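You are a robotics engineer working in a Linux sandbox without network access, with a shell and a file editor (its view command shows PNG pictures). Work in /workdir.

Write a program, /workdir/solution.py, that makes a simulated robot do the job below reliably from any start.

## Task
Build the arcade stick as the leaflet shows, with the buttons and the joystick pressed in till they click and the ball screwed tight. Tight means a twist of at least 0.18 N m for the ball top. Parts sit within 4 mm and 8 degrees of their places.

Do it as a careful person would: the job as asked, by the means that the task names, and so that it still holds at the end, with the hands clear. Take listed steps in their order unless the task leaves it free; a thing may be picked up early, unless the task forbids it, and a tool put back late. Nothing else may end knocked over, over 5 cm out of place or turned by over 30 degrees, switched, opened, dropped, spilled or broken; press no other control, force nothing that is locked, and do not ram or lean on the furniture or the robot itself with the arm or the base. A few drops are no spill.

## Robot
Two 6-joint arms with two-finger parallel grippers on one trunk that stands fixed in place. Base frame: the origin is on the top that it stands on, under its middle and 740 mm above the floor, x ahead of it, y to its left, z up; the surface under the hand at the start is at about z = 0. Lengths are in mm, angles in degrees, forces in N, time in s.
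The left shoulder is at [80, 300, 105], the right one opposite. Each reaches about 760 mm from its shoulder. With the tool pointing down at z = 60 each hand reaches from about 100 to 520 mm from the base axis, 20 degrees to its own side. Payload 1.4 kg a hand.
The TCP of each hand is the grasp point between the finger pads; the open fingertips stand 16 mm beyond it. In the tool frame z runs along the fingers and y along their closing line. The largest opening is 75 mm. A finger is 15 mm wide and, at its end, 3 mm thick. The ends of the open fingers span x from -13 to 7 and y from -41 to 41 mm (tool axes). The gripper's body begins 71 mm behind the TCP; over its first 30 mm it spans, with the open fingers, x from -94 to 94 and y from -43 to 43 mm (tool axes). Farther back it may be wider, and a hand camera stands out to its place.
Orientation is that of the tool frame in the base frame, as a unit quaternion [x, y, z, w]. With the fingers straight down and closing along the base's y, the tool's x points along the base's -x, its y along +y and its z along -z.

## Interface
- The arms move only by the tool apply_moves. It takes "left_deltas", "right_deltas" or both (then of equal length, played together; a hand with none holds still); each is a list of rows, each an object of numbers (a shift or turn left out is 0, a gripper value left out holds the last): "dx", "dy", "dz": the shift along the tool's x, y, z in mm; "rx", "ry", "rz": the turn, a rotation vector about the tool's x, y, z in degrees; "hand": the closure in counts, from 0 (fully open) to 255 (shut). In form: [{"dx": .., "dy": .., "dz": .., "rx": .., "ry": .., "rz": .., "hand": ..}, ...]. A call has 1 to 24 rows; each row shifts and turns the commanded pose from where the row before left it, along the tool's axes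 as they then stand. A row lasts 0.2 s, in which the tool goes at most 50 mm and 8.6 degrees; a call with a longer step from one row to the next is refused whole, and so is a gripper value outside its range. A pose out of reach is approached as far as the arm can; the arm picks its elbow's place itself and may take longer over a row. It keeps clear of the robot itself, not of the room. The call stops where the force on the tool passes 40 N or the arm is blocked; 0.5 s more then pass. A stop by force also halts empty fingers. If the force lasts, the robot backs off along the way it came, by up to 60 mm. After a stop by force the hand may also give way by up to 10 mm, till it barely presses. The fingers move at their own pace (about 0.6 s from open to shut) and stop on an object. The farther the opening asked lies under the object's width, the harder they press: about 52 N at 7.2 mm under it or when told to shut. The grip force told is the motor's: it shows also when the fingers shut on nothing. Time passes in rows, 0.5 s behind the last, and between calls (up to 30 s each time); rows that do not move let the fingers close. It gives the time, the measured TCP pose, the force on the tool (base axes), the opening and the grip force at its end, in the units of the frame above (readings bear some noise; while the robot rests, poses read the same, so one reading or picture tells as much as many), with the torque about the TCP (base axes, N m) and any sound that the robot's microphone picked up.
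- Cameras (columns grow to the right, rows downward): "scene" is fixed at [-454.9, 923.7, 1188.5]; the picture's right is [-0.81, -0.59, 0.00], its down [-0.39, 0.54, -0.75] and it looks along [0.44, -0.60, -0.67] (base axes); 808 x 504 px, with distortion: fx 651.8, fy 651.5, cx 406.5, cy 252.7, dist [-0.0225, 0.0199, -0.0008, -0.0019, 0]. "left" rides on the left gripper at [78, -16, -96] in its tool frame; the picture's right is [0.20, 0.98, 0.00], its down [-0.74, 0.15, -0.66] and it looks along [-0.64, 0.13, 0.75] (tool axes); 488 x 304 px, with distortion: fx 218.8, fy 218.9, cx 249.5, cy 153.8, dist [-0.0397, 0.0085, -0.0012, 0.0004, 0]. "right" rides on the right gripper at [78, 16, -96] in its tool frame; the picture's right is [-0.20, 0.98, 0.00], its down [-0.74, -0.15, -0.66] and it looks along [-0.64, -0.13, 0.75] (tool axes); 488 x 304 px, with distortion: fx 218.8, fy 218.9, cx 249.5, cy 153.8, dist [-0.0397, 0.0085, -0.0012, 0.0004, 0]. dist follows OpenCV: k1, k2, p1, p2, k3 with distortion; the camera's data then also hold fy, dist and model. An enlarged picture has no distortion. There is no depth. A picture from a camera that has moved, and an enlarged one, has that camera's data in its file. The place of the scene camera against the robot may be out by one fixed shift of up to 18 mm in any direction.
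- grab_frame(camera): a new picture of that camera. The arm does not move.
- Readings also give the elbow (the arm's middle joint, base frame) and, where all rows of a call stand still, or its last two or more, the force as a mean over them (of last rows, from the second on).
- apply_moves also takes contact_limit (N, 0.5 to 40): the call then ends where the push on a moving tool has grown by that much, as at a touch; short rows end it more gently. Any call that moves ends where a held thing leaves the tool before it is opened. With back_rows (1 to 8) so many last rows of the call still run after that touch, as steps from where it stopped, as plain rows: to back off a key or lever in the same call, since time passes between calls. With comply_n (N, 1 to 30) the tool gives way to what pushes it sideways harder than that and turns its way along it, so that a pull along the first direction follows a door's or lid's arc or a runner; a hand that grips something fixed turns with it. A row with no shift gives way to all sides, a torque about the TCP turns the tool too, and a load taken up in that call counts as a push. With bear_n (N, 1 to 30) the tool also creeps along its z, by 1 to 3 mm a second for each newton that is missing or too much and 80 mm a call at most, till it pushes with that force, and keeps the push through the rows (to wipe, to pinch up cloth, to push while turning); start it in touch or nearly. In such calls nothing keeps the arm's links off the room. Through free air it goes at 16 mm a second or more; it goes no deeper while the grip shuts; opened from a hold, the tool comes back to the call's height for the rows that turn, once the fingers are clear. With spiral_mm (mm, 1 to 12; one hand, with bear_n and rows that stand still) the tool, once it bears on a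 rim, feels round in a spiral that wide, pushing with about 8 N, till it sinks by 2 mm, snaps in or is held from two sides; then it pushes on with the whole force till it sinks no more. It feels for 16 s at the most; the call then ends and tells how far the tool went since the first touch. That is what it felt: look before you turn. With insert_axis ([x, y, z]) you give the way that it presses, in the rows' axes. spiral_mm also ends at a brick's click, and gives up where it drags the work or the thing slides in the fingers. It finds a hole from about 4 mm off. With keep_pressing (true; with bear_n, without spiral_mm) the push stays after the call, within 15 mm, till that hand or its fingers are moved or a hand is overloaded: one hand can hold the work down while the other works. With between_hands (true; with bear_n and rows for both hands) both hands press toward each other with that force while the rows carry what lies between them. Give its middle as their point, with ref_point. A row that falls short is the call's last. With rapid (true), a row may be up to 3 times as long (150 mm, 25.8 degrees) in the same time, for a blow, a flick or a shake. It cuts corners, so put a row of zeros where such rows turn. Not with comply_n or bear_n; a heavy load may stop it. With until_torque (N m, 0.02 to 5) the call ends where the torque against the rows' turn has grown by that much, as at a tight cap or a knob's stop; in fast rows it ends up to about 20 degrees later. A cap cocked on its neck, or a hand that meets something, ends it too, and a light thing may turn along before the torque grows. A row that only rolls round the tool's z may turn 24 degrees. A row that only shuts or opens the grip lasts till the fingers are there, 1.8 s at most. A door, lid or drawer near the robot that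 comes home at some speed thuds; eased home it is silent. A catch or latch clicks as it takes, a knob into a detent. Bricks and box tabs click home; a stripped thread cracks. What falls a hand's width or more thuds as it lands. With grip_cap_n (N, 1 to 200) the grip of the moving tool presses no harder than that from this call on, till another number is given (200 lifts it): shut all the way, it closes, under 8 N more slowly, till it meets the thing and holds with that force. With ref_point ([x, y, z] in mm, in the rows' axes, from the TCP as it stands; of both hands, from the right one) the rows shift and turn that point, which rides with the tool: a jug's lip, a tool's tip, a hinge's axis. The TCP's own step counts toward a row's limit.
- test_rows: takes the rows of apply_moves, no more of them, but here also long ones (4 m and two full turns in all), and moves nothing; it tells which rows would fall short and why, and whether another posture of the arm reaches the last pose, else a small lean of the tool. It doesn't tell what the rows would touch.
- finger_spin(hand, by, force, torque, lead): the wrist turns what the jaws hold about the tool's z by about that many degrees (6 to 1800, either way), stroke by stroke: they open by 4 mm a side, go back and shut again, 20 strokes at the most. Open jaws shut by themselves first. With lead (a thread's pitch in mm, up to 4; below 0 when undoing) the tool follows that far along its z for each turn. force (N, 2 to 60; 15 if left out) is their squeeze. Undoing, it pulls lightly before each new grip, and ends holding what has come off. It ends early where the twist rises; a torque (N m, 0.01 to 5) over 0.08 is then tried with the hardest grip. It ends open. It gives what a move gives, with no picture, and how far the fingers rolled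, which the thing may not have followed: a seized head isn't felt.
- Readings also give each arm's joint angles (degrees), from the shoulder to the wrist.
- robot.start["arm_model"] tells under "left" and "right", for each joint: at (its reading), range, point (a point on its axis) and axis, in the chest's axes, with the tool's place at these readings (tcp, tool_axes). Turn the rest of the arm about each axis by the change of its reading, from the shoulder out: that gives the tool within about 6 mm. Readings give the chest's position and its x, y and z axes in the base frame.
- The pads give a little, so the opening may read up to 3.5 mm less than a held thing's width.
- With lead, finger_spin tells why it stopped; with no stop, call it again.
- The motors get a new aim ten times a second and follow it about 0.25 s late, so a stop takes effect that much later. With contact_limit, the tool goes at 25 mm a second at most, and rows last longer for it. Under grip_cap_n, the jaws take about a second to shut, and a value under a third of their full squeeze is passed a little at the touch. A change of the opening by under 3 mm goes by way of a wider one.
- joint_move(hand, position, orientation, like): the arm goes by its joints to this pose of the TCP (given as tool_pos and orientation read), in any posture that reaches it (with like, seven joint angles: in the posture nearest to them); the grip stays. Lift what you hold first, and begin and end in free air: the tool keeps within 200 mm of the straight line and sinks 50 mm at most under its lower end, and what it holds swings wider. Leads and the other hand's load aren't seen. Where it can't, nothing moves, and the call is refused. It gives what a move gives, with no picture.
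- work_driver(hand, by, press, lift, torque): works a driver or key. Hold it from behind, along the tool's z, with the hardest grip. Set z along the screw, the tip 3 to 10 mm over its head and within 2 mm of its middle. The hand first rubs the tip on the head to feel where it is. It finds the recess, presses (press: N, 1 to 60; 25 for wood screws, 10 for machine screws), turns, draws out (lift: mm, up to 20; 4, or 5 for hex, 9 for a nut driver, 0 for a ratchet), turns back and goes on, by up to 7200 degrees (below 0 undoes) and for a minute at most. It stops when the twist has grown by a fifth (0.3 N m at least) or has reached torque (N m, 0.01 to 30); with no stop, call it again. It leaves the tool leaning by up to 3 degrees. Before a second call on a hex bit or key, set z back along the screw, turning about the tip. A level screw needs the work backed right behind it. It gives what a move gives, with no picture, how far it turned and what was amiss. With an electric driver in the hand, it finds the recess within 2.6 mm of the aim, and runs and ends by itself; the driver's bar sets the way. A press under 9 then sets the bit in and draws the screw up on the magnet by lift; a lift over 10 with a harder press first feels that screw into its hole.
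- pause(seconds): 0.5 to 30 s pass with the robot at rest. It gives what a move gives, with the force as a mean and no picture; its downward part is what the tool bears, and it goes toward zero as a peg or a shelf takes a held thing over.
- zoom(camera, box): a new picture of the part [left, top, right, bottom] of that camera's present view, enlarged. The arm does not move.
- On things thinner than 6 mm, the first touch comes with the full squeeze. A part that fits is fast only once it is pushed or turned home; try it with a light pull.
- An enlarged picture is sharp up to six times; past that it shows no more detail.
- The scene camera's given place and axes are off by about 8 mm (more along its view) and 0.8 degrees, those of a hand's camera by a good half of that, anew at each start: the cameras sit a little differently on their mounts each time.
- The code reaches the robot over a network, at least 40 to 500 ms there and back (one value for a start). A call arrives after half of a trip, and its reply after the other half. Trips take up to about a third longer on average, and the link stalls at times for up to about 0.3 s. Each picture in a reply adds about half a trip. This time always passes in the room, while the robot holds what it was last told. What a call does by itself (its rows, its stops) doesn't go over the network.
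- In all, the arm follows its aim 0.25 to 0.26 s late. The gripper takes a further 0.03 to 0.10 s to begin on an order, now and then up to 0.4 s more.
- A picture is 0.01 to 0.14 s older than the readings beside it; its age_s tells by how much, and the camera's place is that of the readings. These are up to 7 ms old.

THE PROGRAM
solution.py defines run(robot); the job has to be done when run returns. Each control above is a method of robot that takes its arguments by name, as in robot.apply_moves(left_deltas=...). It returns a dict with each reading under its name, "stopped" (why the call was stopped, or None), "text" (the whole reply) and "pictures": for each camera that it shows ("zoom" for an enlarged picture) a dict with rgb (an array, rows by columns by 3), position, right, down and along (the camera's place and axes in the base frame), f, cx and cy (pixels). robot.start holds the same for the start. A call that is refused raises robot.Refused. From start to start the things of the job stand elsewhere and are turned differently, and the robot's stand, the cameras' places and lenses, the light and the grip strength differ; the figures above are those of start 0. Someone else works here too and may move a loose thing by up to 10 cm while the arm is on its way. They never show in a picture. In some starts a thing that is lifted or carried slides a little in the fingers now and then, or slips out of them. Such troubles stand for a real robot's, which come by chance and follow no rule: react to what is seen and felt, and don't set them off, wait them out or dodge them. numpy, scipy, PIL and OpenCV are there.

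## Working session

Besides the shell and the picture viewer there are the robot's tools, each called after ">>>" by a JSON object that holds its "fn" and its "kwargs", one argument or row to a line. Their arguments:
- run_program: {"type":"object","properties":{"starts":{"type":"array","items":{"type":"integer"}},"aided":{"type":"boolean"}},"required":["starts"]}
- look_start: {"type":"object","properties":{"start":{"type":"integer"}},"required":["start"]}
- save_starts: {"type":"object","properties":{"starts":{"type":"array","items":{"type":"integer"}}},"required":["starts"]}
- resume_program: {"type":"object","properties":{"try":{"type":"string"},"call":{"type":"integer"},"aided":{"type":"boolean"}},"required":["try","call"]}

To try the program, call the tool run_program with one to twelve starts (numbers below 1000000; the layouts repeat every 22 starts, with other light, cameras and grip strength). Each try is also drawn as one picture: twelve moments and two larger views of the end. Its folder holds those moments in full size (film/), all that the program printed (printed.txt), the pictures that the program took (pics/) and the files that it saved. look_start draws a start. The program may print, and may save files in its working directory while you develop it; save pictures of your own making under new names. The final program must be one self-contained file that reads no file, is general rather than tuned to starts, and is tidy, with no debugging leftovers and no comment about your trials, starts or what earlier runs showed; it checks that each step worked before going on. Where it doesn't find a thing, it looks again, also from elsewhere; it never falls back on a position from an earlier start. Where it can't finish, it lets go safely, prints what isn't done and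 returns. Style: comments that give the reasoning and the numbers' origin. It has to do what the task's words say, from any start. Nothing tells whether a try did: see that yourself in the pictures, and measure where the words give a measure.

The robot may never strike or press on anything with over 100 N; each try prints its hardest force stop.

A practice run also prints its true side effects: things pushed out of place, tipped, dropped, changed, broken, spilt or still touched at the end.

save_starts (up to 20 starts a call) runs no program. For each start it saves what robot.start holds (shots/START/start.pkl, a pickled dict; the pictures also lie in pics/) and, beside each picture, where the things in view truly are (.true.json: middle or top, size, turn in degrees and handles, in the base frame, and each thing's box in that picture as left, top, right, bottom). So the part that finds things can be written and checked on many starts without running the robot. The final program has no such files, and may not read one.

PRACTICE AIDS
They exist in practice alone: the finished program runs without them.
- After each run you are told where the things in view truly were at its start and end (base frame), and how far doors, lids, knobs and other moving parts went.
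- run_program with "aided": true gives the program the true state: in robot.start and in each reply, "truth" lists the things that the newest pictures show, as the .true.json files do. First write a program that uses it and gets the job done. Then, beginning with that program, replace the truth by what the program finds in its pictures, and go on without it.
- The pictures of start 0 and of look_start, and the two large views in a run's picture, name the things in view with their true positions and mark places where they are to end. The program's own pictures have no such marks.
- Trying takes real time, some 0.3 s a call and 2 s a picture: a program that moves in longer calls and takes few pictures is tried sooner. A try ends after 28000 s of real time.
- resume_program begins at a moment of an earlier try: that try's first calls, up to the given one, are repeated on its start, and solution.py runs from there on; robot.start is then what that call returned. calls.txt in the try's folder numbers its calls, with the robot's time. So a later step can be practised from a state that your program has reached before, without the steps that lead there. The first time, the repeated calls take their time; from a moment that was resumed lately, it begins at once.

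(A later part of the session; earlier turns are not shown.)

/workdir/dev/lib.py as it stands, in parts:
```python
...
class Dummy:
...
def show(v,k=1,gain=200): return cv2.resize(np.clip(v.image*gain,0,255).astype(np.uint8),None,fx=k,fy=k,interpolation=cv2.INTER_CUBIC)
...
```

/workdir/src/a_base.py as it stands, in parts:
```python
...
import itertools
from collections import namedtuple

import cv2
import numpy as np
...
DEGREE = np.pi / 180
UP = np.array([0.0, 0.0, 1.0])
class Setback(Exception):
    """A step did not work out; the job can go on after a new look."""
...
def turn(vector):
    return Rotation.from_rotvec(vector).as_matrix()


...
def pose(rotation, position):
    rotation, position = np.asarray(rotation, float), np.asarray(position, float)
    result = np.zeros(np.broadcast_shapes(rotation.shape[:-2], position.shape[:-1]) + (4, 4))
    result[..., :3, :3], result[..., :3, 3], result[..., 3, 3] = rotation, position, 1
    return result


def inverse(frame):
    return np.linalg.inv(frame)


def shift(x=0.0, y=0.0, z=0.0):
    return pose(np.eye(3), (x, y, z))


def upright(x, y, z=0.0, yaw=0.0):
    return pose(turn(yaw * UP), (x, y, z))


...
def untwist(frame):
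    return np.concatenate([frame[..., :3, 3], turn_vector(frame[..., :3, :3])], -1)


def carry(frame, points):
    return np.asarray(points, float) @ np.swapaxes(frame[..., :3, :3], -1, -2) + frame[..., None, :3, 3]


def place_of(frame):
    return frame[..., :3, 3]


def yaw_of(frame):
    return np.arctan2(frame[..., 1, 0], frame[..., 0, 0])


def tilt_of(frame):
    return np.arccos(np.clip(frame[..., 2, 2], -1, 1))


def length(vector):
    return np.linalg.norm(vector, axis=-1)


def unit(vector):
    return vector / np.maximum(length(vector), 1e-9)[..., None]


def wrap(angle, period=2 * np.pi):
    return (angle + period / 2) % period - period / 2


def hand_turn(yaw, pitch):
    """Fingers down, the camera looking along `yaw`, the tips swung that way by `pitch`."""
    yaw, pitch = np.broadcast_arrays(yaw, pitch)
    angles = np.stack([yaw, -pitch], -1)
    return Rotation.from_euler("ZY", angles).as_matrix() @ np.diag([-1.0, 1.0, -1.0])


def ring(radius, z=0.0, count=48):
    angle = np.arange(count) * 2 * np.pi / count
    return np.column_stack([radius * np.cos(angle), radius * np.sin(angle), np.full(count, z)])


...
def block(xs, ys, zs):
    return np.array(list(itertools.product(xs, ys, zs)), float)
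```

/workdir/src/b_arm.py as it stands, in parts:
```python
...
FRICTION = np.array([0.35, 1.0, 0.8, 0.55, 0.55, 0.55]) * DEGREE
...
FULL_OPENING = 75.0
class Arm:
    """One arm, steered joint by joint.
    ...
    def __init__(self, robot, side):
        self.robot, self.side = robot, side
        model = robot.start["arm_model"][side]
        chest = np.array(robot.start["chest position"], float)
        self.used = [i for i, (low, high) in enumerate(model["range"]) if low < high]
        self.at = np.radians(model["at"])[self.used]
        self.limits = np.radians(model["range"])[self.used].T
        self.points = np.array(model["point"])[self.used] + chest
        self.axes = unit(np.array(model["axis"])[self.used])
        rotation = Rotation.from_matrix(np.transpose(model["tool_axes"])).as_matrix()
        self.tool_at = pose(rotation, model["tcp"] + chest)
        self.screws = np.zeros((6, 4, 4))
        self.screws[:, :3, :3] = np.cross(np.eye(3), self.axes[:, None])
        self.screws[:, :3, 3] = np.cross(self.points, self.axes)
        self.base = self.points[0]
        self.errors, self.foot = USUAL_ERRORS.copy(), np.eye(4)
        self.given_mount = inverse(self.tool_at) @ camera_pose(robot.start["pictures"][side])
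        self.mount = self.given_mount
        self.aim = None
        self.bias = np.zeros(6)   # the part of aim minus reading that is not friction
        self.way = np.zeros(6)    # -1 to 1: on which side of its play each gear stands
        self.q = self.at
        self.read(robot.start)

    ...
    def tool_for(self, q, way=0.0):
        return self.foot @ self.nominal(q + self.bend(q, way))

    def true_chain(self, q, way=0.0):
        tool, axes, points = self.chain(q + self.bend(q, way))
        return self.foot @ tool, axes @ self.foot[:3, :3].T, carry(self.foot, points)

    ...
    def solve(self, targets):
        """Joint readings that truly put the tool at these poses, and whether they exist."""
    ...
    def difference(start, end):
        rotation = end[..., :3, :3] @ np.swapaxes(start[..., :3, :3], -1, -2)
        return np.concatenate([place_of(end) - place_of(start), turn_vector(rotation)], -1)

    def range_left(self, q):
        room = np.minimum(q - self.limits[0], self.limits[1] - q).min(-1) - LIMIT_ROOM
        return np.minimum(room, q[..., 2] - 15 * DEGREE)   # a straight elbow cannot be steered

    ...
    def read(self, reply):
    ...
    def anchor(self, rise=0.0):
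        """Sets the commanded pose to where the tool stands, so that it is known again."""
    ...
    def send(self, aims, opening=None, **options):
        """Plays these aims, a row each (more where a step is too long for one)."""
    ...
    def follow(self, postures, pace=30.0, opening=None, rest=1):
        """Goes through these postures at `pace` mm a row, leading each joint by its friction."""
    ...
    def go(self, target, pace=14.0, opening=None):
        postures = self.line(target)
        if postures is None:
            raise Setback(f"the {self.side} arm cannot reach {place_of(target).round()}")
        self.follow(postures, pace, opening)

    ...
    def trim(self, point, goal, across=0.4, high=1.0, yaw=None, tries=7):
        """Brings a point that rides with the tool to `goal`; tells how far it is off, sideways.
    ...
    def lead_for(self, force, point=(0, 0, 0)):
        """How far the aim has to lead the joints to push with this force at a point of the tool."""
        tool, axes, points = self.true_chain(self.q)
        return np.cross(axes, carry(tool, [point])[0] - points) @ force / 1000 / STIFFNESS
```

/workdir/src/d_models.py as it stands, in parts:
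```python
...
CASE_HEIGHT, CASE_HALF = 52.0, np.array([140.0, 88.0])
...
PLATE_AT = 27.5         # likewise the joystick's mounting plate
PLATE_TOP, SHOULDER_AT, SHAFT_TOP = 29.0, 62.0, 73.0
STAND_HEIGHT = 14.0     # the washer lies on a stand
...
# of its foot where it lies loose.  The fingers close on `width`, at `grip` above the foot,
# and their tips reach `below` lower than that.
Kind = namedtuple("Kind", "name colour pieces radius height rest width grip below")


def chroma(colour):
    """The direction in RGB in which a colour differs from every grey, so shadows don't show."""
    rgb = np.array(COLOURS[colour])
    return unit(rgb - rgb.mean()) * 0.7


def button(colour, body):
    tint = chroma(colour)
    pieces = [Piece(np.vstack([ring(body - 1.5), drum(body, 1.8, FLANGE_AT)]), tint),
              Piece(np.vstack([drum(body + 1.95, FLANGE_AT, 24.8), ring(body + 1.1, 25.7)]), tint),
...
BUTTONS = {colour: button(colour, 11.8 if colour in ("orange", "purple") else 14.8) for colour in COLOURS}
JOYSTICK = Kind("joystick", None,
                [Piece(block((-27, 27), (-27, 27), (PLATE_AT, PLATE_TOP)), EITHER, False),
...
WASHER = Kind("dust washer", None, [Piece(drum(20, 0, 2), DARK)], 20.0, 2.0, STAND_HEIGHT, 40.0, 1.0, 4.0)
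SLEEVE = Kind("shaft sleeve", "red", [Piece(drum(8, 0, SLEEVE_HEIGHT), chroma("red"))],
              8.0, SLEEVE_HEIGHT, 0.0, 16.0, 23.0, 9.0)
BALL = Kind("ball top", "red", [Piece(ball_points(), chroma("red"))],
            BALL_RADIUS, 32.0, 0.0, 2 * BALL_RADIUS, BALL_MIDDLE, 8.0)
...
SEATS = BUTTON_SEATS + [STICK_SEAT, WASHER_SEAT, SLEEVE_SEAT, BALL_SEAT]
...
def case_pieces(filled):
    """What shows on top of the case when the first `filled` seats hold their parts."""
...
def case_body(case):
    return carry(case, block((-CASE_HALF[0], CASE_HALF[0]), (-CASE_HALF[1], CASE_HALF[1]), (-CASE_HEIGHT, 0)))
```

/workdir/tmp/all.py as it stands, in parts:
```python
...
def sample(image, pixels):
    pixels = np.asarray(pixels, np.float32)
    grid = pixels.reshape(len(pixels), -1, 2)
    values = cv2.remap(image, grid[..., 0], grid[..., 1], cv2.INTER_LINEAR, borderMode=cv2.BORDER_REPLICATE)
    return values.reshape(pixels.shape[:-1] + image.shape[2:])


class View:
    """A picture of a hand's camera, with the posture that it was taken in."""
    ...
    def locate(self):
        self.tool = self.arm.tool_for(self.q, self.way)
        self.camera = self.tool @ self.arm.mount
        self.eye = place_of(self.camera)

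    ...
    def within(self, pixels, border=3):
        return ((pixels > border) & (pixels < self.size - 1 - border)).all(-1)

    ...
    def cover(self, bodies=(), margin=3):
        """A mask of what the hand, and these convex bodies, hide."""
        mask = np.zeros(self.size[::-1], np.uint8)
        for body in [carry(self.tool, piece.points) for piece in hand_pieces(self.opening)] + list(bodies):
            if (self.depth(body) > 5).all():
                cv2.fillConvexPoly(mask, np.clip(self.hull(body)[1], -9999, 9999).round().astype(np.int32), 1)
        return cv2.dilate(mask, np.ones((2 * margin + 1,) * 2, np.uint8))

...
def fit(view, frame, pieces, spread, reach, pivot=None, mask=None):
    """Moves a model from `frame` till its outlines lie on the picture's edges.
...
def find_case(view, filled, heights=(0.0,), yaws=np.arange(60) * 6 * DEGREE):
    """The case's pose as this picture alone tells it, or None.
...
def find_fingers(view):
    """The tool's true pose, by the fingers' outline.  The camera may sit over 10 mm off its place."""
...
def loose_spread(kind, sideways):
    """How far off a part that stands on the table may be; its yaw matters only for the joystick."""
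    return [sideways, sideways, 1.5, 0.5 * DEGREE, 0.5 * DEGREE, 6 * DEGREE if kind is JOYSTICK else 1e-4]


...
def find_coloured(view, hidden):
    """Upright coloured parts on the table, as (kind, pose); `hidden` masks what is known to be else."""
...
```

```bash
cd /workdir && cat > src/f_clear.py <<'E'
# ---------------------------------------------------------------- keeping clear of things

# A box, grown sideways by `radius` so that it serves as a drum too; `into` leads into its frame.
Solid = namedtuple("Solid", "into half radius")


def solid(frame, xs, ys, zs, radius=0.0):
    bounds = np.array([xs, ys, zs], float)
    return Solid(inverse(frame @ shift(*bounds.mean(1))), np.ptp(bounds, axis=1) / 2, radius)


def post(frame, radius, low, high):
    return solid(frame, (0, 0), (0, 0), (low, high), radius)


def rod(start, end, radius):
    rotation = Rotation.align_vectors([unit(np.subtract(end, start))], [UP])[0].as_matrix()
    return post(pose(rotation, start), radius, -radius, length(np.subtract(end, start)) + radius)


def distance(body, points):
    x, y, z = np.moveaxis(np.abs(points @ body.into[:3, :3].T + body.into[:3, 3]) - body.half, -1, 0)
    side = np.hypot(np.maximum(x, 0), np.maximum(y, 0)) + np.minimum(np.maximum(x, y), 0) - body.radius
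    return np.hypot(np.maximum(side, 0), np.maximum(z, 0)) + np.minimum(np.maximum(side, z), 0)


def gap(spheres, solids):
    """The least distance between each stack of spheres (x, y, z, radius) and any solid, up to 60."""
    least = np.full(spheres.shape[:-2], 60.0)
    if spheres.size:
        low, high = spheres[..., :3].reshape(-1, 3).min(0), spheres[..., :3].reshape(-1, 3).max(0)
        for body in solids:
            if distance(body, (low + high) / 2) < length(high - low) / 2 + 100:
                least = np.minimum(least, (distance(body, spheres[..., :3]) - spheres[..., 3]).min(-1))
    return least


def part_solids(kind, frame):
    if kind is JOYSTICK:
        return [solid(frame, (-27, 27), (-27, 27), (0, PLATE_TOP)), post(frame, 4.5, 0, SHAFT_TOP)]
    if kind in BUTTON_KINDS:
        return [post(frame, kind.radius, 0, 25.7), post(frame, kind.radius - 4.7, 0, kind.height)]
    return [post(frame, kind.radius, 0, kind.height)]


def hand_spheres(opening):
    """Spheres that fill the fingers, the gripper's body and the camera, in the tool's frame."""
    spheres = [(x, y, -86, 15) for x in (-79, -55, -32, -8) for y in (-28, 0, 28)]
    spheres += [(40, 0, -100, 20), (82, 14, -103, 20), (82, -14, -103, 20), (-44, 0, -125, 30)]
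    # Height, back edge and thickness of a finger, from its tip to its root.
    for z, back, thick in ((14.6, -6, 2.7), (8, -12, 4), (0, -19, 5.5), (-10, -26, 7), (-20, -33, 11),
                           (-30, -40, 15), (-42, -60, 20), (-58, -84, 25)):
        xs = np.linspace(back + thick / 2, 7 - thick / 2, int((7 - back) / max(thick, 6)) + 1)
        spheres += [(x, side * (opening + thick) / 2, z, thick / 2) for x in xs for side in (-1, 1)]
    return np.array(spheres)


def load_spheres(kind, held):
    rims = [ring(kind.radius, z, 12) for z in (0, min(kind.height, 30))]
    return np.pad(carry(held, np.vstack(rims)), ((0, 0), (0, 1)))


def carried(tool, spheres):
    centres = carry(tool, spheres[:, :3])
    return np.concatenate([centres, np.broadcast_to(spheres[:, 3:], centres.shape[:-1] + (1,))], -1)


def limbs(arm, q):
    """The tool's pose, and the arm as rods (start, end, radius): upper arm, forearm, wrist, two motors."""
    tool, axes, points = arm.true_chain(q)
    shoulder, elbow, wrist = (points[..., i, :] for i in (1, 2, 3))
    knuckle, palm = np.moveaxis(carry(tool, [[-44, 0, -166], [-44, 0, -125]]), -2, 0)
    return tool, [(shoulder, elbow, 40), (elbow, wrist, 42), (wrist, knuckle, 38), (knuckle, palm, 32),
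                  (knuckle - 45 * axes[..., 4, :], knuckle - 70 * axes[..., 4, :], 38)]


def arm_solids(arm):
    tool, rods = limbs(arm, arm.q)
    return [rod(*each) for each in rods] + [solid(tool, (-94, 102), (-62, 62), (-125, -40)),
                                            solid(tool, (-45, 7), (-50, 50), (-40, 16))]


def foot_solids(arm):
    """The arm's column, and the plate that it is bolted on."""
    frame = arm.foot @ shift(*arm.base[:2])
    return [post(frame, 50, 0, 145), solid(frame, (-40, 40), (-100, 100), (0, 8))]


def clearance(arm, q, solids, riders):
    """How far the arm and the spheres that ride with its tool stay from the solids, in each posture."""
    tool, rods = limbs(arm, q)
    spheres = []
    for start, end, radius in rods:
        count = 1 + int(np.ceil(length(end - start).max() / 45))
        centres = np.moveaxis(np.linspace(start, end, count), 0, -2)
        spheres.append(np.concatenate([centres, np.full(centres.shape[:-1] + (1,), radius)], -1))
    return np.minimum(gap(np.concatenate(spheres, -2), solids), gap(carried(tool, riders), solids + foot_solids(arm)))


def climb(arm, tool, height):
    """Postures straight up from a pose to that height.

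    The wrist cannot point down when the hand is high, so the hand leans outward as far as needed.
    """
    outward = unit((place_of(tool) - arm.base) * [1, 1, 0])
    leans = turn(np.arange(0, 41, 4)[:, None] * DEGREE * np.cross(outward, UP)) @ tool[:3, :3]
    rises = np.linspace(0, height - tool[2, 3], max(1, int(np.ceil((height - tool[2, 3]) / 15)) + 1))[1:]
    if not len(rises):
        return np.zeros((0, 6))
    q, found = arm.solve(pose(leans, (place_of(tool) + rises[:, None] * UP)[:, None]))
    return q[np.arange(len(q)), found.argmax(1)][found.any(1)]


def tucked(arm, q, reach=200.0):
    """A posture with the same heading and roll, and the hand drawn in and up."""
    target = pose(hand_turn(0, 18 * DEGREE), arm.base * [1, 1, 0] + [reach, 0, 175])
    folded = arm.solve(target)[0]
    folded[[0, 5]] = q[[0, 5]]
    return folded


def route(arm, goal, solids, riders):
    """The postures of a way to the posture `goal`: up, over and down."""
    start, end = arm.tool, arm.tool_for(goal)
    hang = (riders[:, 2] + riders[:, 3]).max()
    # Whatever else stands on the table is lower than this; the swing passes above it.
    unknown = [solid(np.eye(4), (-2000, 2000), (-2000, 2000), (-100, 70))]
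    ends = clearance(arm, np.array([arm.q, goal]), solids, riders)
    best = (-np.inf, None)
    for height in (105 + hang, 135 + hang):
        rise = np.vstack([arm.q, climb(arm, start, height)])
        sink = np.vstack([goal, climb(arm, end, height)])[::-1]
        first, last = tucked(arm, rise[-1]), tucked(arm, sink[0])
        for vias in ([], [first], [last], [first, last]):
            corners = [rise[-1], *vias, sink[0]]
            swing = np.vstack([np.linspace(a, b, int(np.abs(b - a).max() / (4 * DEGREE)) + 2)
                               for a, b in zip(corners, corners[1:])])
            # The way may be as tight as its ends are, and elsewhere should leave 20 mm.
            room = min(clearance(arm, swing, solids, riders).min() + max(0, 20 - ends.min()) / 2,
                       gap(carried(arm.tool_for(swing), riders), unknown).min() + 5, 20)
            if room > best[0] + 2:
                best = (room, np.vstack([rise, swing, sink])[1:])
            if best[0] > 18:
                return best[1]
    if best[0] < 3:
        raise Setback(f"the {arm.side} arm has no free way to {place_of(end).round()}")
    return best[1]
E
python3 - <<'E'
p='src/d_models.py'; s=open(p).read()
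s=s.replace('''# and their tips reach `below` lower than that.
Kind = namedtuple("Kind", "name colour pieces radius height rest width grip below")
''','''# and their tips reach `below` lower than that.
@dataclass(eq=False)
class Kind:
    name: str
    colour: str
    pieces: list
    radius: float
    height: float
    rest: float
    width: float
    grip: float
    below: float
''')
s=s.replace('''JOYSTICK = Kind(''','''BUTTON_KINDS = list(BUTTONS.values())
JOYSTICK = Kind(''')
open(p,'w').write(s)
p='src/a_base.py'; s=open(p).read()
s=s.replace("from collections import namedtuple\n","from collections import namedtuple\nfrom dataclasses import dataclass\n")
open(p,'w').write(s)
E
cat > src/g_bench.py <<'E'
# ---------------------------------------------------------------- what is known of the bench

@dataclass(eq=False)
class Part:
    kind: Kind
    frame: np.ndarray
    trust: float


class Bench:
    def __init__(self, arms):
        self.arms = arms
        self.case = None
        self.filled = 0
        self.loose = []
        self.stands = []
        self.leaflets = [solid(pose(turn([0, 35 * DEGREE, 0]), (520, -40, 0)), (0, 20), (-290, 290), (0, 290))]
        self.right_edge = min(-445.0, arms[1].tool[1, 3] - 70)

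    def solids(self, arm, without=None):
        """All that this arm has to keep clear of."""
        other = self.arms[1 - self.arms.index(arm)]
        edge = min([self.right_edge] + [part.frame[1, 3] - 62 for part in self.loose])
        found = arm_solids(other) + foot_solids(other) + self.leaflets + [
            solid(np.eye(4), (-2000, 2000), (-2000, edge), (-100, 2000)),
            post(np.eye(4), 50, 0, 48), rod((0, 0, 30), (-164, 0, 534), 24)]
        found += [post(frame, 21, 0, STAND_HEIGHT) for frame in self.stands]
        for part in self.loose:
            if part is not without:
                found += part_solids(part.kind, part.frame)
        if self.case is not None:
            found.append(solid(self.case, *np.outer(CASE_HALF, (-1, 1)), (-CASE_HEIGHT, 0)))
            for seat in SEATS[:self.filled]:
                found += part_solids(seat.kind, self.case @ shift(*seat.place))
        return found

    def hidden(self, view):
        bodies = [case_body(self.case)]
        for seat in SEATS[:self.filled]:
            bodies += [carry(self.case @ shift(*seat.place), piece.points) for piece in seat.kind.pieces]
        return view.cover(bodies)

    def note_parts(self, view):
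        for score, kind, frame in find_coloured(view, self.hidden(view)):
            trust = (view.focal[0] / view.depth(place_of(frame))) ** 2 * score
            near = [part for part in self.loose if length(place_of(part.frame) - place_of(frame)) < 25]
            if all(part.trust < 1.5 * trust for part in near):
                self.loose = [part for part in self.loose if part not in near] + [Part(kind, frame, trust)]
E
cat > src/h_job.py <<'E'
# ---------------------------------------------------------------- choosing grips

YAWS = np.arange(24) * 15 * DEGREE
PITCHES = np.array([0, 6, 12, 18, 26, 34, 42]) * DEGREE
Grip = namedtuple("Grip", "cost arm pitch tool")


def grip_on(kind, frame, yaw, pitch):
    """The tool's poses that hold an upright part standing at `frame`."""
    rotation = hand_turn(yaw, pitch)
    return pose(rotation, place_of(frame) + kind.grip * UP - rotation[..., 2] * (16 - kind.below))


def letting_go_height(seat):
    """How far above its place a part is let go: the fingertips stop 3 mm above what is under them."""
    floor = 0.0 if seat.kind in BUTTON_KINDS else PLATE_TOP - PLATE_AT
    return max(0.0, floor + 3 - (seat.place[2] + seat.kind.grip - seat.kind.below))


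def grip_costs(arm, tools, rises, solids, opening):
    """How bad each pose of the tool is, taken at these heights above itself; infinite where it won't do."""
    stack = np.array([shift(z=rise) @ tools for rise in rises])
    q, found = arm.solve(stack)
    costs = np.full(tools.shape[:-2], np.inf)
    usable = found.all(0)
    if usable.any():
        room = clearance(arm, q[:, usable], solids, hand_spheres(opening)).min(0)
        slack = arm.range_left(q[:, usable]).min(0)
        costs[usable] = (np.where(room > 1, 4 * np.exp(-room / 5), np.inf) + np.exp(-slack / (3 * DEGREE))
                         + 0.1 * q[0, usable, 5] ** 2 + 0.2 * (length(place_of(tools)[usable] - arm.base) / 400) ** 2)
    return costs


# ---------------------------------------------------------------- the job

class Job:
    def __init__(self, robot):
        self.robot = robot
        self.arms = [Arm(robot, side) for side in ("left", "right")]
        self.bench = Bench(self.arms)

    # ---- moving and looking

    def travel(self, arm, goal, opening=None, load=None):
        if arm.aim is None:
            arm.anchor(2.0)
        riders = hand_spheres(max(arm.opening, opening or 0))
        if load is not None:
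            riders = np.vstack([riders, load_spheres(*load)])
        arm.follow(route(arm, goal, self.bench.solids(arm), riders), 32.0, opening)

    def park(self, arm):
        goal = tucked(arm, np.array([(25 if arm.side == "left" else 0) * DEGREE, 0, 0, 0, 0, 0]), 170)
        if np.abs(arm.q - goal).max() > 5 * DEGREE:
            self.travel(arm, goal)

    def use(self, arm):
        self.park(self.arms[1 - self.arms.index(arm)])

    def look(self, arm, around=None, reach=60.0):
        """A picture of the arm's camera; with `around`, enlarged to `reach` mm about that point."""
        if around is None:
            return View(self.robot.grab_frame(camera=arm.side)["pictures"][arm.side], arm)
        whole = View(self.robot.start["pictures"][arm.side], arm)
        half = np.minimum(reach * whole.focal[0] / whole.depth(around) * np.array([1.6, 1]), whole.size / 2 - 1)
        middle = np.clip(whole.pixels(around), half, whole.size - half)
        box = np.r_[middle - half, middle + half].round().astype(int).tolist()
        return View(self.robot.zoom(camera=arm.side, box=box)["pictures"]["zoom"], arm)

    def viewpoints(self, arm, lowest):
        """Free postures to look from, with the fingertips at least `lowest` above the table."""
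        inward = -1 if arm.side == "left" else 1
        spots = block((180, 260, 340), (lowest + 20, lowest + 55), (4, 14, 28))
        targets = pose(hand_turn(0, spots[:, 2] * DEGREE), arm.base * [1, 1, 0] + np.insert(spots[:, :2], 1, 0, 1))
        bent, found = arm.solve(targets)
        turns = block(inward * np.arange(-80, 101, 20), (-14, 0, 14), np.arange(-105, 106, 35)) * DEGREE
        q = np.repeat(bent[found], len(turns), 0)
        q[:, [0, 4, 5]] = np.tile(turns + [0, 90 * DEGREE, 0], (found.sum(), 1))
        return q[clearance(arm, q, self.bench.solids(arm), hand_spheres(FULL_OPENING)) > 30]

    @staticmethod
    def sharpness(arm, q, points, view):
        """How many pixels a mm at each point would get from each posture; 0 where it would not show."""
        local = carry(inverse(arm.tool_for(q) @ arm.mount), points)
        depth = np.maximum(local[..., 2], 1)
        pixels = local[..., :2] / depth[..., None] * view.focal + view.centre
        free = view.within(pixels, 20) & (sample(view.cover(margin=10), np.clip(pixels, -9, 9999)) == 0)
        return free * view.focal[0] / length(local)

    # ---- calibration

    def calibrate(self):
        bench, fingers, views, sightings = self.bench, [], [], []
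        for arm in self.arms:
            view = View(self.robot.start["pictures"][arm.side], arm)
            view = self.look(arm, place_of(arm.tool), 50)
            fingers.append((view, find_fingers(view)))
            arm.mount = inverse(fingers[-1][1].pose) @ view.camera
        for arm in self.arms:
            self.park(arm)
        for arm in self.arms[::-1]:
            self.use(arm)
            sample_view = View(self.robot.start["pictures"][arm.side], arm)
            options, used = self.viewpoints(arm, 120), []
            for _ in range(9):
                case = bench.case if bench.case is not None else upright(300, -100 - 150 * len(used), CASE_HEIGHT)
                marks = carry(case, [(*seat.place[:2], 0) for seat in SEATS[:11]] + [(-120, 60, 0), (-60, 60, 0)])
                worth = np.minimum(self.sharpness(arm, options, marks, sample_view), 0.8).mean(1)
                good = options[worth > 0.75 * worth.max()]
                apart = np.min([length((good - q) * [1, 1, 1, 1, 1.5, 0.5]) for q in used + [arm.q]], 0)
                used.append(good[apart.argmax()] if used else options[worth.argmax()])
                self.travel(arm, used[-1], FULL_OPENING)
                views.append(self.look(arm))
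                found = find_case(views[-1], 0, (-20, 0, 20))
                if found:
                    sightings.append((views[-1], found))
                    bench.case = upright(*found.pose[:2, 3], CASE_HEIGHT, yaw_of(found.pose))
                if sum(view.arm is arm for view, _ in sightings) >= 6:
                    break
        bench.case, self.misfit = calibrate(self.arms, sightings, fingers)
        for view in views:
            view.locate()
            bench.note_parts(view)

    # ---- taking a part

    def plan(self, seat, parts):
        bench, kind, best = self.bench, seat.kind, (np.inf,)
        yaws, pitches = np.meshgrid(YAWS, PITCHES)
        target = bench.case @ shift(*seat.place)
        for arm in self.arms:
            drop = letting_go_height(seat)
            for part in parts:
                yaws, pitches = np.meshgrid(YAWS + yaw_of(part.frame), PITCHES)
                takes = grip_on(kind, part.frame, yaws, pitches)
                take = grip_costs(arm, takes, (0, 25), bench.solids(arm, part), kind.width + 16)
                puts = grip_on(kind, target, yaws - yaw_of(part.frame) + yaw_of(target), pitches)
                entry = (0 if seat.place[2] < 0 else SHAFT_TOP - PLATE_AT) - seat.place[2]
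                put = grip_costs(arm, puts, (drop, entry + 8), bench.solids(arm), kind.width + 7)
                step = 6 if kind is JOYSTICK else 1
                total = np.array([take + np.roll(put, -k, 1) for k in range(0, 24, step)]) + (pitches / (12 * DEGREE)) ** 2
                k, i, j = np.unravel_index(total.argmin(), total.shape)
                if total[k, i, j] < best[0]:
                    best = (total[k, i, j], arm, part, takes[i, j], puts[i, (j + k * step) % 24])
        return best

    def take(self, arm, part, tool):
        kind = part.kind
        self.use(arm)
        relative = inverse(part.frame) @ tool
        self.travel(arm, climb(arm, tool, max(100.0, tool[2, 3] + 45))[-1], kind.width + 18)
        view = self.look(arm)
        spread = loose_spread(kind, 8)
        spread[2] = 4
        found = fit(view, part.frame, kind.pieces, spread, 12, mask=self.bench.hidden(view))
        self.note("part", view, found, part.frame)
        if found.support < 0.6:
            raise Setback(f"the {kind.name} is not where it was")
        frame = upright(*place_of(found.pose), yaw_of(found.pose))
        tool = frame @ relative
        down = np.vstack([arm.solve(tool)[0], climb(arm, tool, arm.tool[2, 3] - 10)])[::-1]
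        arm.follow(down, 14.0)
        arm.trim(np.zeros(3), place_of(tool), 1.0, 1.2)
        held = inverse(arm.tool) @ frame
        arm.fingers(0, 6, grip_cap_n=15 if kind is WASHER else 200)
        if abs(arm.opening - kind.width + 1.5) > 3.5:
            raise Setback(f"the fingers closed to {arm.opening} mm on the {kind.name}")
        held[1, 3] = 0
        self.bench.loose.remove(part)
        return held

    def sight(self, arm, seat, held, zoom):
        kind = seat.kind
        view = self.look(arm, place_of(arm.tool @ held), 65) if zoom else self.look(arm)
        scale = view.focal[0] / 130
        spread = [2, 0.5, 2, 1 * DEGREE, 2 * DEGREE, 2 * DEGREE if kind is JOYSTICK else 1e-4]
        pivot = arm.tool @ held @ shift(z=kind.grip)
        pivot = pose(arm.tool[:3, :3], place_of(pivot))
        part = fit(view, arm.tool @ held, kind.pieces, spread, (2 if zoom else 4) * scale, pivot)
        mask = view.cover([carry(part.pose, piece.points) for piece in kind.pieces])
        case = fit(view, self.bench.case, case_pieces(self.bench.filled), [4] * 3 + [0.5 * DEGREE] * 3,
                   (2 if zoom else 5) * scale, arm.tool, mask)
        self.note("held", view, part, arm.tool @ held)
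        self.note("case", view, case, self.bench.case)
        if part.support < 0.5 or case.support < 0.6:
            raise Setback("the part or the case does not show")
        return inverse(arm.tool) @ part.pose, case.pose

    def insert(self, arm, seat, held, tool):
        kind = seat.kind
        entry = (0 if seat.place[2] < 0 else SHAFT_TOP - PLATE_AT) - seat.place[2]
        turned = inverse(self.bench.case @ shift(*seat.place)) @ tool @ held
        yaw = yaw_of(turned)
        if kind is JOYSTICK:
            yaw -= wrap(yaw, np.pi / 2)
        home = upright(*seat.place, yaw)
        self.travel(arm, climb(arm, tool, tool[2, 3] + entry + 20)[-1], load=(kind, held))
        held, case = self.sight(arm, seat, held, False)
        arm.go(case @ home @ shift(z=entry + 4) @ inverse(held), 8.0)
        for attempt in range(4):
            goal = place_of(case @ home @ shift(z=entry + 3))
            arm.trim(place_of(held), goal, 0.3, 1.0)
            held, case = self.sight(arm, seat, held, True)
            miss = untwist(inverse(case @ home) @ arm.tool @ held)
            self.note("miss", miss)
            if length(miss[:2]) < 0.6:
                break

        def height():
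            return (inverse(case @ home) @ arm.tool @ held)[2, 3]

        arm.sink(place_of(held), height() - entry + 5)
        self.note("entered", untwist(inverse(case @ home) @ arm.tool @ held))
        arm.go(case @ home @ shift(z=letting_go_height(seat)) @ inverse(held), 5.0)
        self.note("down", untwist(inverse(case @ home) @ arm.tool @ held))
        return held, case, home

    def note(self, *what):
        pass
E
cat >> src/b_arm.py <<'E'

    def sink(self, point, depth, force=0.0, rows=3):
        """Lowers a point that rides with the tool by the shoulder alone, which moves it nearly straight down."""
        tool, axes, points = self.true_chain(self.q, self.way)
        slope = np.cross(axes[1], carry(tool, [point])[0] - points[1])[2]
        step = np.eye(6)[1] * (-depth / slope)
        lead = self.q + self.bias + np.sign(step) * FRICTION
        self.send([lead + step * min(1, (row + 1) / rows) for row in range(rows + 1)])
E
cat > src/z_dev.py <<'E'


# ================================================================ development only
import base64, io, pickle, sys, time, traceback, zlib
np.set_printoptions(precision=2, suppress=True, linewidth=220)


class Log:
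    def __init__(s, robot, start=None):
        s.r = robot; s.start = start or robot.start; s.Refused = robot.Refused; s.calls = []; s.t = 0; s.truth = {}; s.base = 0

    def __getattr__(s, n):
        def f(**k):
            try:
                r = getattr(s.r, n)(**k)
            except s.r.Refused as e:
                s.calls.append((n, k, str(e))); raise
            s.t = r.get('time_s', s.t)
            c = dict(r)
            if 'pictures' in c:
                c['pictures'] = {a: dict(p, rgb=cv2.imencode('.png', np.ascontiguousarray(p['rgb']))[1]) for a, p in c['pictures'].items()}
            s.calls.append((n, k, c))
            snd = [l for l in r['text'].split('\n') if not l.startswith(('time_s', 'left_', 'right_', 'chest', 'taken', 'truth')) and 'allow a turn' not in l]
            if n not in ('zoom', 'grab_frame') and (snd or r['stopped']):
                print(f'   [{s.base + len(s.calls)}] {n}:', ' | '.join(snd)[:300])
            return r
        return f

    def save(s):
        pickle.dump((s.start, s.calls), open('log.pkl', 'wb'))


def shared(robot):
    g = globals()
    table = {n: g[n] for n in g if isinstance(g[n], type) and g[n].__module__ == Job.__module__}
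    table.update({k.name: k for k in BUTTON_KINDS + [JOYSTICK, WASHER, SLEEVE, BALL]}, robot=robot)
    return table


def dump_state(job, extra=None):
    names = {id(v): k for k, v in shared(job.robot).items()}

    class P(pickle.Pickler):
        def persistent_id(s, o):
            return names.get(id(o), 'none' if isinstance(o, View) else None)
    f = io.BytesIO()
    start = {k: v for k, v in job.robot.start.items() if k != 'pictures'}
    start['pictures'] = {k: dict(p, rgb=np.zeros_like(p['rgb']) + 128) for k, p in job.robot.start['pictures'].items() if k != 'scene'}
    P(f).dump((start, job, extra, job.robot.base + len(job.robot.calls)))
    return zlib.compress(f.getvalue())


def load_state(robot, data):
    table = shared(robot)

    class U(pickle.Unpickler):
        def persistent_load(s, k):
            return table.get(k)
    robot.start, job, extra, robot.base = U(io.BytesIO(zlib.decompress(data))).load()
    return job, extra


def checkpoint(job, name, extra=None):
    n = job.robot.base + len(job.robot.calls)
    open(f'ck_{n:04d}_{name}.bin', 'wb').write(dump_state(job, extra))


def dev_note(self, what, *a):
    head = f'{self.robot.t:6.1f} [{self.robot.base + len(self.robot.calls)}] {what}'
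    if a and isinstance(a[0], View):
        v, f, was = a
        d = Arm.difference(was, f.pose)
        print(head, 'support %.2f n %d' % (f.support, f.count), 'moved', d * [1, 1, 1, 57.3, 57.3, 57.3])
    elif a and np.shape(a[0]) == (6,):
        print(head, a[0] * [1, 1, 1, 57.3, 57.3, 57.3], *a[1:], *['F', ARM[0].force] if ARM else [])
    else:
        print(head, *a)


ARM = []
Job.note = dev_note
E
cat > dev/build.py <<'E'
import glob,sys,base64
src='\n\n'.join(open(f).read().rstrip('\n')+'\n' for f in sorted(glob.glob('/workdir/src/[a-y]_*.py')))
if len(sys.argv)>1 and sys.argv[1]!='final':
    src+=open('/workdir/src/z_dev.py').read()
    ck=base64.b64encode(open(sys.argv[2],'rb').read()).decode() if len(sys.argv)>2 else ''
    src+='\nCHECKPOINT = base64.b64decode(%r)\n'%ck+open(sys.argv[1]).read()
open('/workdir/solution.py','w').write(src)
compile(src,'solution.py','exec')
E
cat > dev/m1.py <<'E'
def press(job, arm, seat, case, top):
    rot = arm.tool[:3, :3]
    tip = np.array([0, 0, 16.])
    spot = place_of(case @ shift(*seat.place) @ shift(z=top))
    def at(h): return pose(rot, spot + h * UP - rot @ tip)
    arm.go(at(14), 8.0)
    arm.fingers(0, 4, grip_cap_n=200)
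    arm.trim(tip, spot + 14 * UP, 1.0, 2.0)
    arm.go(at(-1), 4.0)
    def state(t): job.note(t, np.r_[carry(arm.tool, [tip])[0] - spot, 0, 0, 0])
    state('touch')
    for f in (4, 8, 12, 16, 20, 24, 28):
        lead = arm.lead_for(-f * UP, tip); q = arm.q
        arm.send([q + arm.bias + lead + np.eye(6)[1] * FRICTION] * 3); state(f'press {f}')
        if 'click' in arm.sounds: break
    arm.follow([arm.solve(at(20))[0]], 8.0); state('up')

def run(robot):
    robot = Log(robot)
    try:
        job = Job(robot); t = time.process_time()
        job.calibrate()
        b = job.bench
        print('case', place_of(b.case), yaw_of(b.case) / DEGREE, np.array(list(job.misfit.values())), 'cpu', time.process_time() - t, 't', robot.t); job.misfit = None
        for a in job.arms: print(a.errors[0] / DEGREE, a.bias / DEGREE)
        print([(p.kind.name, place_of(p.frame)[:2].round().tolist()) for p in b.loose])
        checkpoint(job, 'cal')
        for seat in SEATS[:4]:
            parts = [p for p in b.loose if p.kind is seat.kind]
            cost, arm, part, take, put = job.plan(seat, parts)
            ARM[:] = [arm]
            print('---', seat.kind.name, arm.side, round(cost, 2), 'yaw', yaw_of(take) / DEGREE, yaw_of(put) / DEGREE, 'tilt', 180 - tilt_of(take) / DEGREE)
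            held = job.take(arm, part, take); print('opening', arm.opening, arm.reply[arm.side + '_grasp_force'])
            held, case, home = job.insert(arm, seat, held, put)
            arm.fingers(seat.kind.width + 7, 3)
            press(job, arm, seat, case, 29.8)
            b.filled += 1
            checkpoint(job, 'seat')
    except Exception:
        traceback.print_exc(file=sys.stdout)
    finally:
        robot.save()
E
python3 dev/build.py dev/m1.py && cat > dev/fake.py <<'E'
# a crude kinematic stand-in for smoke tests
exec(open('/workdir/dev/lib.py').read())
st,calls=pickle.load(open('runs/007_start1/log.pkl','rb'))
job=Job(Dummy(st)); a=job.arms[1]
t=time.time(); V=job.viewpoints(a,120); print(len(V),time.time()-t)
t=time.time(); v=View(st['pictures']['right'],a); s=job.sharpness(a,V,np.array([[300,-100,52.]]*13),v); print(s.shape,time.time()-t)
t=time.time(); r=route(a,V[100],job.bench.solids(a),hand_spheres(75)); print(len(r),time.time()-t)
job.bench.case=upright(325,-27,52,-89*DEGREE); p=Part(BUTTONS['orange'],upright(145,-25),1); job.bench.loose=[p]
t=time.time(); r=job.plan(SEATS[0],[p]); print(r[0],r[1].side,time.time()-t)
E
python3 dev/fake.py
```

```text
1469 0.43686604499816895
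(1469, 13) 0.014538764953613281Traceback (most recent call last):
  File "/workdir/dev/fake.py", line 7, in <module>
    t=time.time(); r=route(a,V[100],job.bench.solids(a),hand_spheres(75)); print(len(r),time.time()-t)
                     ~~~~~^^^^^^^^^^^^^^^^^^^^^^^^^^^^^^^^^^^^^^^^^^^^^^^
  File "/workdir/tmp/all.py", line 1015, in route
    rise = np.vstack([arm.q, climb(arm, start, height)])
                             ~~~~~^^^^^^^^^^^^^^^^^^^^
  File "/workdir/tmp/all.py", line 994, in climb
    q, found = arm.solve(pose(leans, (place_of(tool) + rises[:, None] * UP)[:, None]))
               ~~~~~~~~~^^^^^^^^^^^^^^^^^^^^^^^^^^^^^^^^^^^^^^^^^^^^^^^^^^^^^^^^^^^^^^
  File "/workdir/tmp/all.py", line 228, in solve
    miss = weight * self.difference(tool, targets)
                    ~~~~~~~~~~~~~~~^^^^^^^^^^^^^^^
  File "/workdir/tmp/all.py", line 239, in difference
    return np.concatenate([place_of(end) - place_of(start), turn_vector(rotation)], -1)
                                                            ~~~~~~~~~~~^^^^^^^^^^
  File "/workdir/tmp/all.py", line 31, in turn_vector
    return Rotation.from_matrix(matrix).as_rotvec()
           ~~~~~~~~~~~~~~~~~~~~^^^^^^^^
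  File "scipy/spatial/transform/_rotation.pyx", line 1128, in scipy.spatial.transform._rotation.Rotation.from_matrix
ValueError: Expected `matrix` to have shape (3, 3) or (N, 3, 3), got (1, 11, 3, 3)
```

```bash
cd /workdir && python3 - <<'E'
p='src/a_base.py'; s=open(p).read()
s=s.replace('''    return Rotation.from_rotvec(vector).as_matrix()
''','''    vector = np.array(vector, float)
    return Rotation.from_rotvec(vector.reshape(-1, 3)).as_matrix().reshape(vector.shape + (3,))
''')
s=s.replace('''    return Rotation.from_matrix(matrix).as_rotvec()
''','''    return Rotation.from_matrix(matrix.reshape(-1, 3, 3)).as_rotvec().reshape(matrix.shape[:-1])
''')
s=s.replace('''    yaw, pitch = np.broadcast_arrays(yaw, pitch)
    angles = np.stack([yaw, -pitch], -1)
    return Rotation.from_euler("ZY", angles).as_matrix() @ np.diag([-1.0, 1.0, -1.0])
''','''    swing = turn(np.multiply.outer(pitch, [0, -1, 0]))
    return turn(np.multiply.outer(yaw, UP)) @ swing @ np.diag([-1.0, 1.0, -1.0])
''')
open(p,'w').write(s)
E
python3 dev/build.py dev/m1.py && python3 dev/fake.py
```

```text
1469 0.41300487518310547
(1469, 13) 0.015793323516845703
28 0.016928911209106445
2.7233026026733778 right 0.1606001853942871
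```

>>> {"fn": "run_program", "kwargs": {
  "starts": [1]
}}

```text
start 1: the program ran to its end; ended at 169 s after 79 calls; force stops 0; side effects: none; picture: runs/013_start1/film.png
truly, at the start (base frame, mm): arcade stick case middle [325.0, -27.0, 26.0], turned -89.0 degrees; dust washer middle [271.0, 185.0, 15.0], turned -100.0 degrees; shaft sleeve middle [202.0, -115.0, 16.0], turned -12.0 degrees; joystick unit middle [464.0, 199.0, 37.0], turned -131.0 degrees; ball top middle [113.0, 170.0, 16.0], turned 3.0 degrees; red arcade button middle [477.0, -5.0, 15.0], turned -49.0 degrees; yellow arcade button middle [264.0, -240.0, 15.0], turned 35.0 degrees; green arcade button middle [323.0, -270.0, 15.0], turned 97.0 degrees; blue arcade button middle [471.0, -268.0, 15.0], turned 3.0 degrees; green arcade button middle [206.0, -342.0, 15.0], turned -6.0 degrees; blue arcade button middle [413.0, -243.0, 15.0], turned 156.0 degrees; red arcade button middle [479.0, -126.0, 15.0], turned 96.0 degrees; yellow arcade button middle [426.0, -356.0, 15.0], turned -169.0 degrees; small orange button middle [145.0, -28.0, 15.0], turned 26.0 degrees; small purple button middle [488.0, 67.0, 15.0], turned -170.0 degrees; boot stick middle [367.0, 319.0, 29.0], turned -90.0 degrees
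truly, at the end (base frame, mm): arcade stick case middle [325.0, -27.0, 26.0], turned -89.0 degrees; shaft sleeve middle [202.0, -115.0, 16.0], turned -12.0 degrees; joystick unit middle [464.0, 199.0, 37.0], turned -131.0 degrees; ball top middle [113.0, 170.0, 16.0], turned 3.0 degrees; red arcade button middle [477.0, -5.0, 15.0], turned -49.0 degrees; yellow arcade button middle [264.0, -240.0, 15.0], turned 35.0 degrees; green arcade button middle [323.0, -270.0, 15.0], turned 97.0 degrees; blue arcade button middle [471.0, -268.0, 15.0], turned 3.0 degrees; green arcade button middle [206.0, -342.0, 15.0], turned -6.0 degrees; blue arcade button middle [413.0, -243.0, 15.0], turned 156.0 degrees; red arcade button middle [479.0, -126.0, 15.0], turned 96.0 degrees; yellow arcade button middle [426.0, -356.0, 15.0], turned -169.0 degrees; small orange button middle [386.0, -53.0, 45.0], turned 58.0 degrees; small purple button middle [488.0, 67.0, 15.0], turned -170.0 degrees; leaflet middle [626.0, -42.0, 133.0], turned -89.0 degrees; boot stick middle [367.0, 319.0, 29.0], turned -90.0 degrees
('shaft sleeve', [199.0, -115.0]), ('orange button', [142.0, -27.0]), ('red button', [476.0, -129.0]), ('yellow button', [260.0, -241.0]), ('green button', [318.0, -272.0]), ('blue button', [466.0, -272.0]), ('blue button', [408.0, -245.0]), ('red button', [474.0, -7.0]), ('ball top', [112.0, 171.0]), ('yellow button', [419.0, -361.0])]
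--- orange button left 4.3 yaw 105.00007385100791 135.5390590383751 tilt 12.000000000000028
 101.6 [36] part support 0.95 n 38 moved [-0.89 -0.53 -3.85 -0.01  0.05  0.  ]
opening 25.8 56.4
 111.7 [40] held support 0.81 n 21 moved [ 1.13 -0.75  1.71 -0.58 -0.74  0.03]
 111.7 [40] case support 0.92 n 339 moved [-3.03  0.44 -1.85  0.46  0.13 -0.01]
 120.6 [47] held support 0.82 n 33 moved [-0.31  0.37  0.39  0.47  0.47  0.  ]
 120.6 [47] case support 0.92 n 308 moved [-1.15 -0.42 -0.87  0.01 -0.24 -0.03]
 120.6 [47] miss [-1.29  2.17 23.94  1.34  0.27  0.08] F [-1.2  0.4 -0.4]
 129.4 [55] held support 0.84 n 32 moved [ 0.04  0.06 -0.29  0.84  0.59  0.04]
 129.4 [55] case support 0.93 n 320 moved [-0.73 -0.41 -0.87 -0.01 -0.24  0.  ]
 129.4 [55] miss [-0.73  1.08 24.23  2.47  0.27  0.12] F [-2.3  1.7 -1.8]
 138.4 [63] held support 0.82 n 31 moved [ 0.17 -0.17 -0.34 -0.03  0.27 -0.04]
 138.4 [63] case support 0.93 n 322 moved [-0.62 -0.07 -1.29  0.1  -0.27  0.02]
 138.4 [63] miss [-0.47 -0.01 24.67  2.55  0.51  0.07] F [-2.6  2.8 -2.3]
 140.8 [64] entered [-0.77  0.2  23.08  2.74  0.58  0.1 ] F [-1.2  0.2  0.9]
 144.8 [65] down [ 0.01 -1.06 10.25  0.16  0.    0.14] F [ 3.1 -3.4  2.9]
 155.6 [71] touch [-1.97  0.63  3.1   0.    0.    0.  ] F [ 2.9 -3.5  3. ]
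 157.1 [72] press 4 [-2.09  1.03  2.11  0.    0.    0.  ] F [0.25 0.03 3.86]
 158.7 [73] press 8 [-2.39  1.2   1.26  0.    0.    0.  ] F [-0.8   1.02  6.67]
   [74] apply_moves: heard: snap
 160.3 [74] press 12 [-2.24  1.18  0.24  0.    0.    0.  ] F [-2.05  2.24 11.4 ]
 161.8 [75] press 16 [-2.26  1.18 -0.17  0.    0.    0.  ] F [-0.91  0.88 15.79]
 163.3 [76] press 20 [-2.56  1.38 -1.03  0.    0.    0.  ] F [-2.03  2.6  19.91]
 164.9 [77] press 24 [-3.38  2.13 -2.97  0.    0.    0.  ] F [-1.5   1.63 23.97]
 166.4 [78] press 28 [-4.    2.45 -8.3   0.    0.    0.  ] F [-0.56  0.68 27.49]
 169.1 [79] up [ 0.94 -0.87 23.44  0.    0.    0.  ] F [-3.7  4.4 -2. ]
Traceback (most recent call last):
  File "solution.py", line 1417, in run
    cost, arm, part, take, put = job.plan(seat, parts)
    ^^^^^^^^^^^^^^^^^^^^^^^^^^
ValueError: not enough values to unpack (expected 5, got 1)
```

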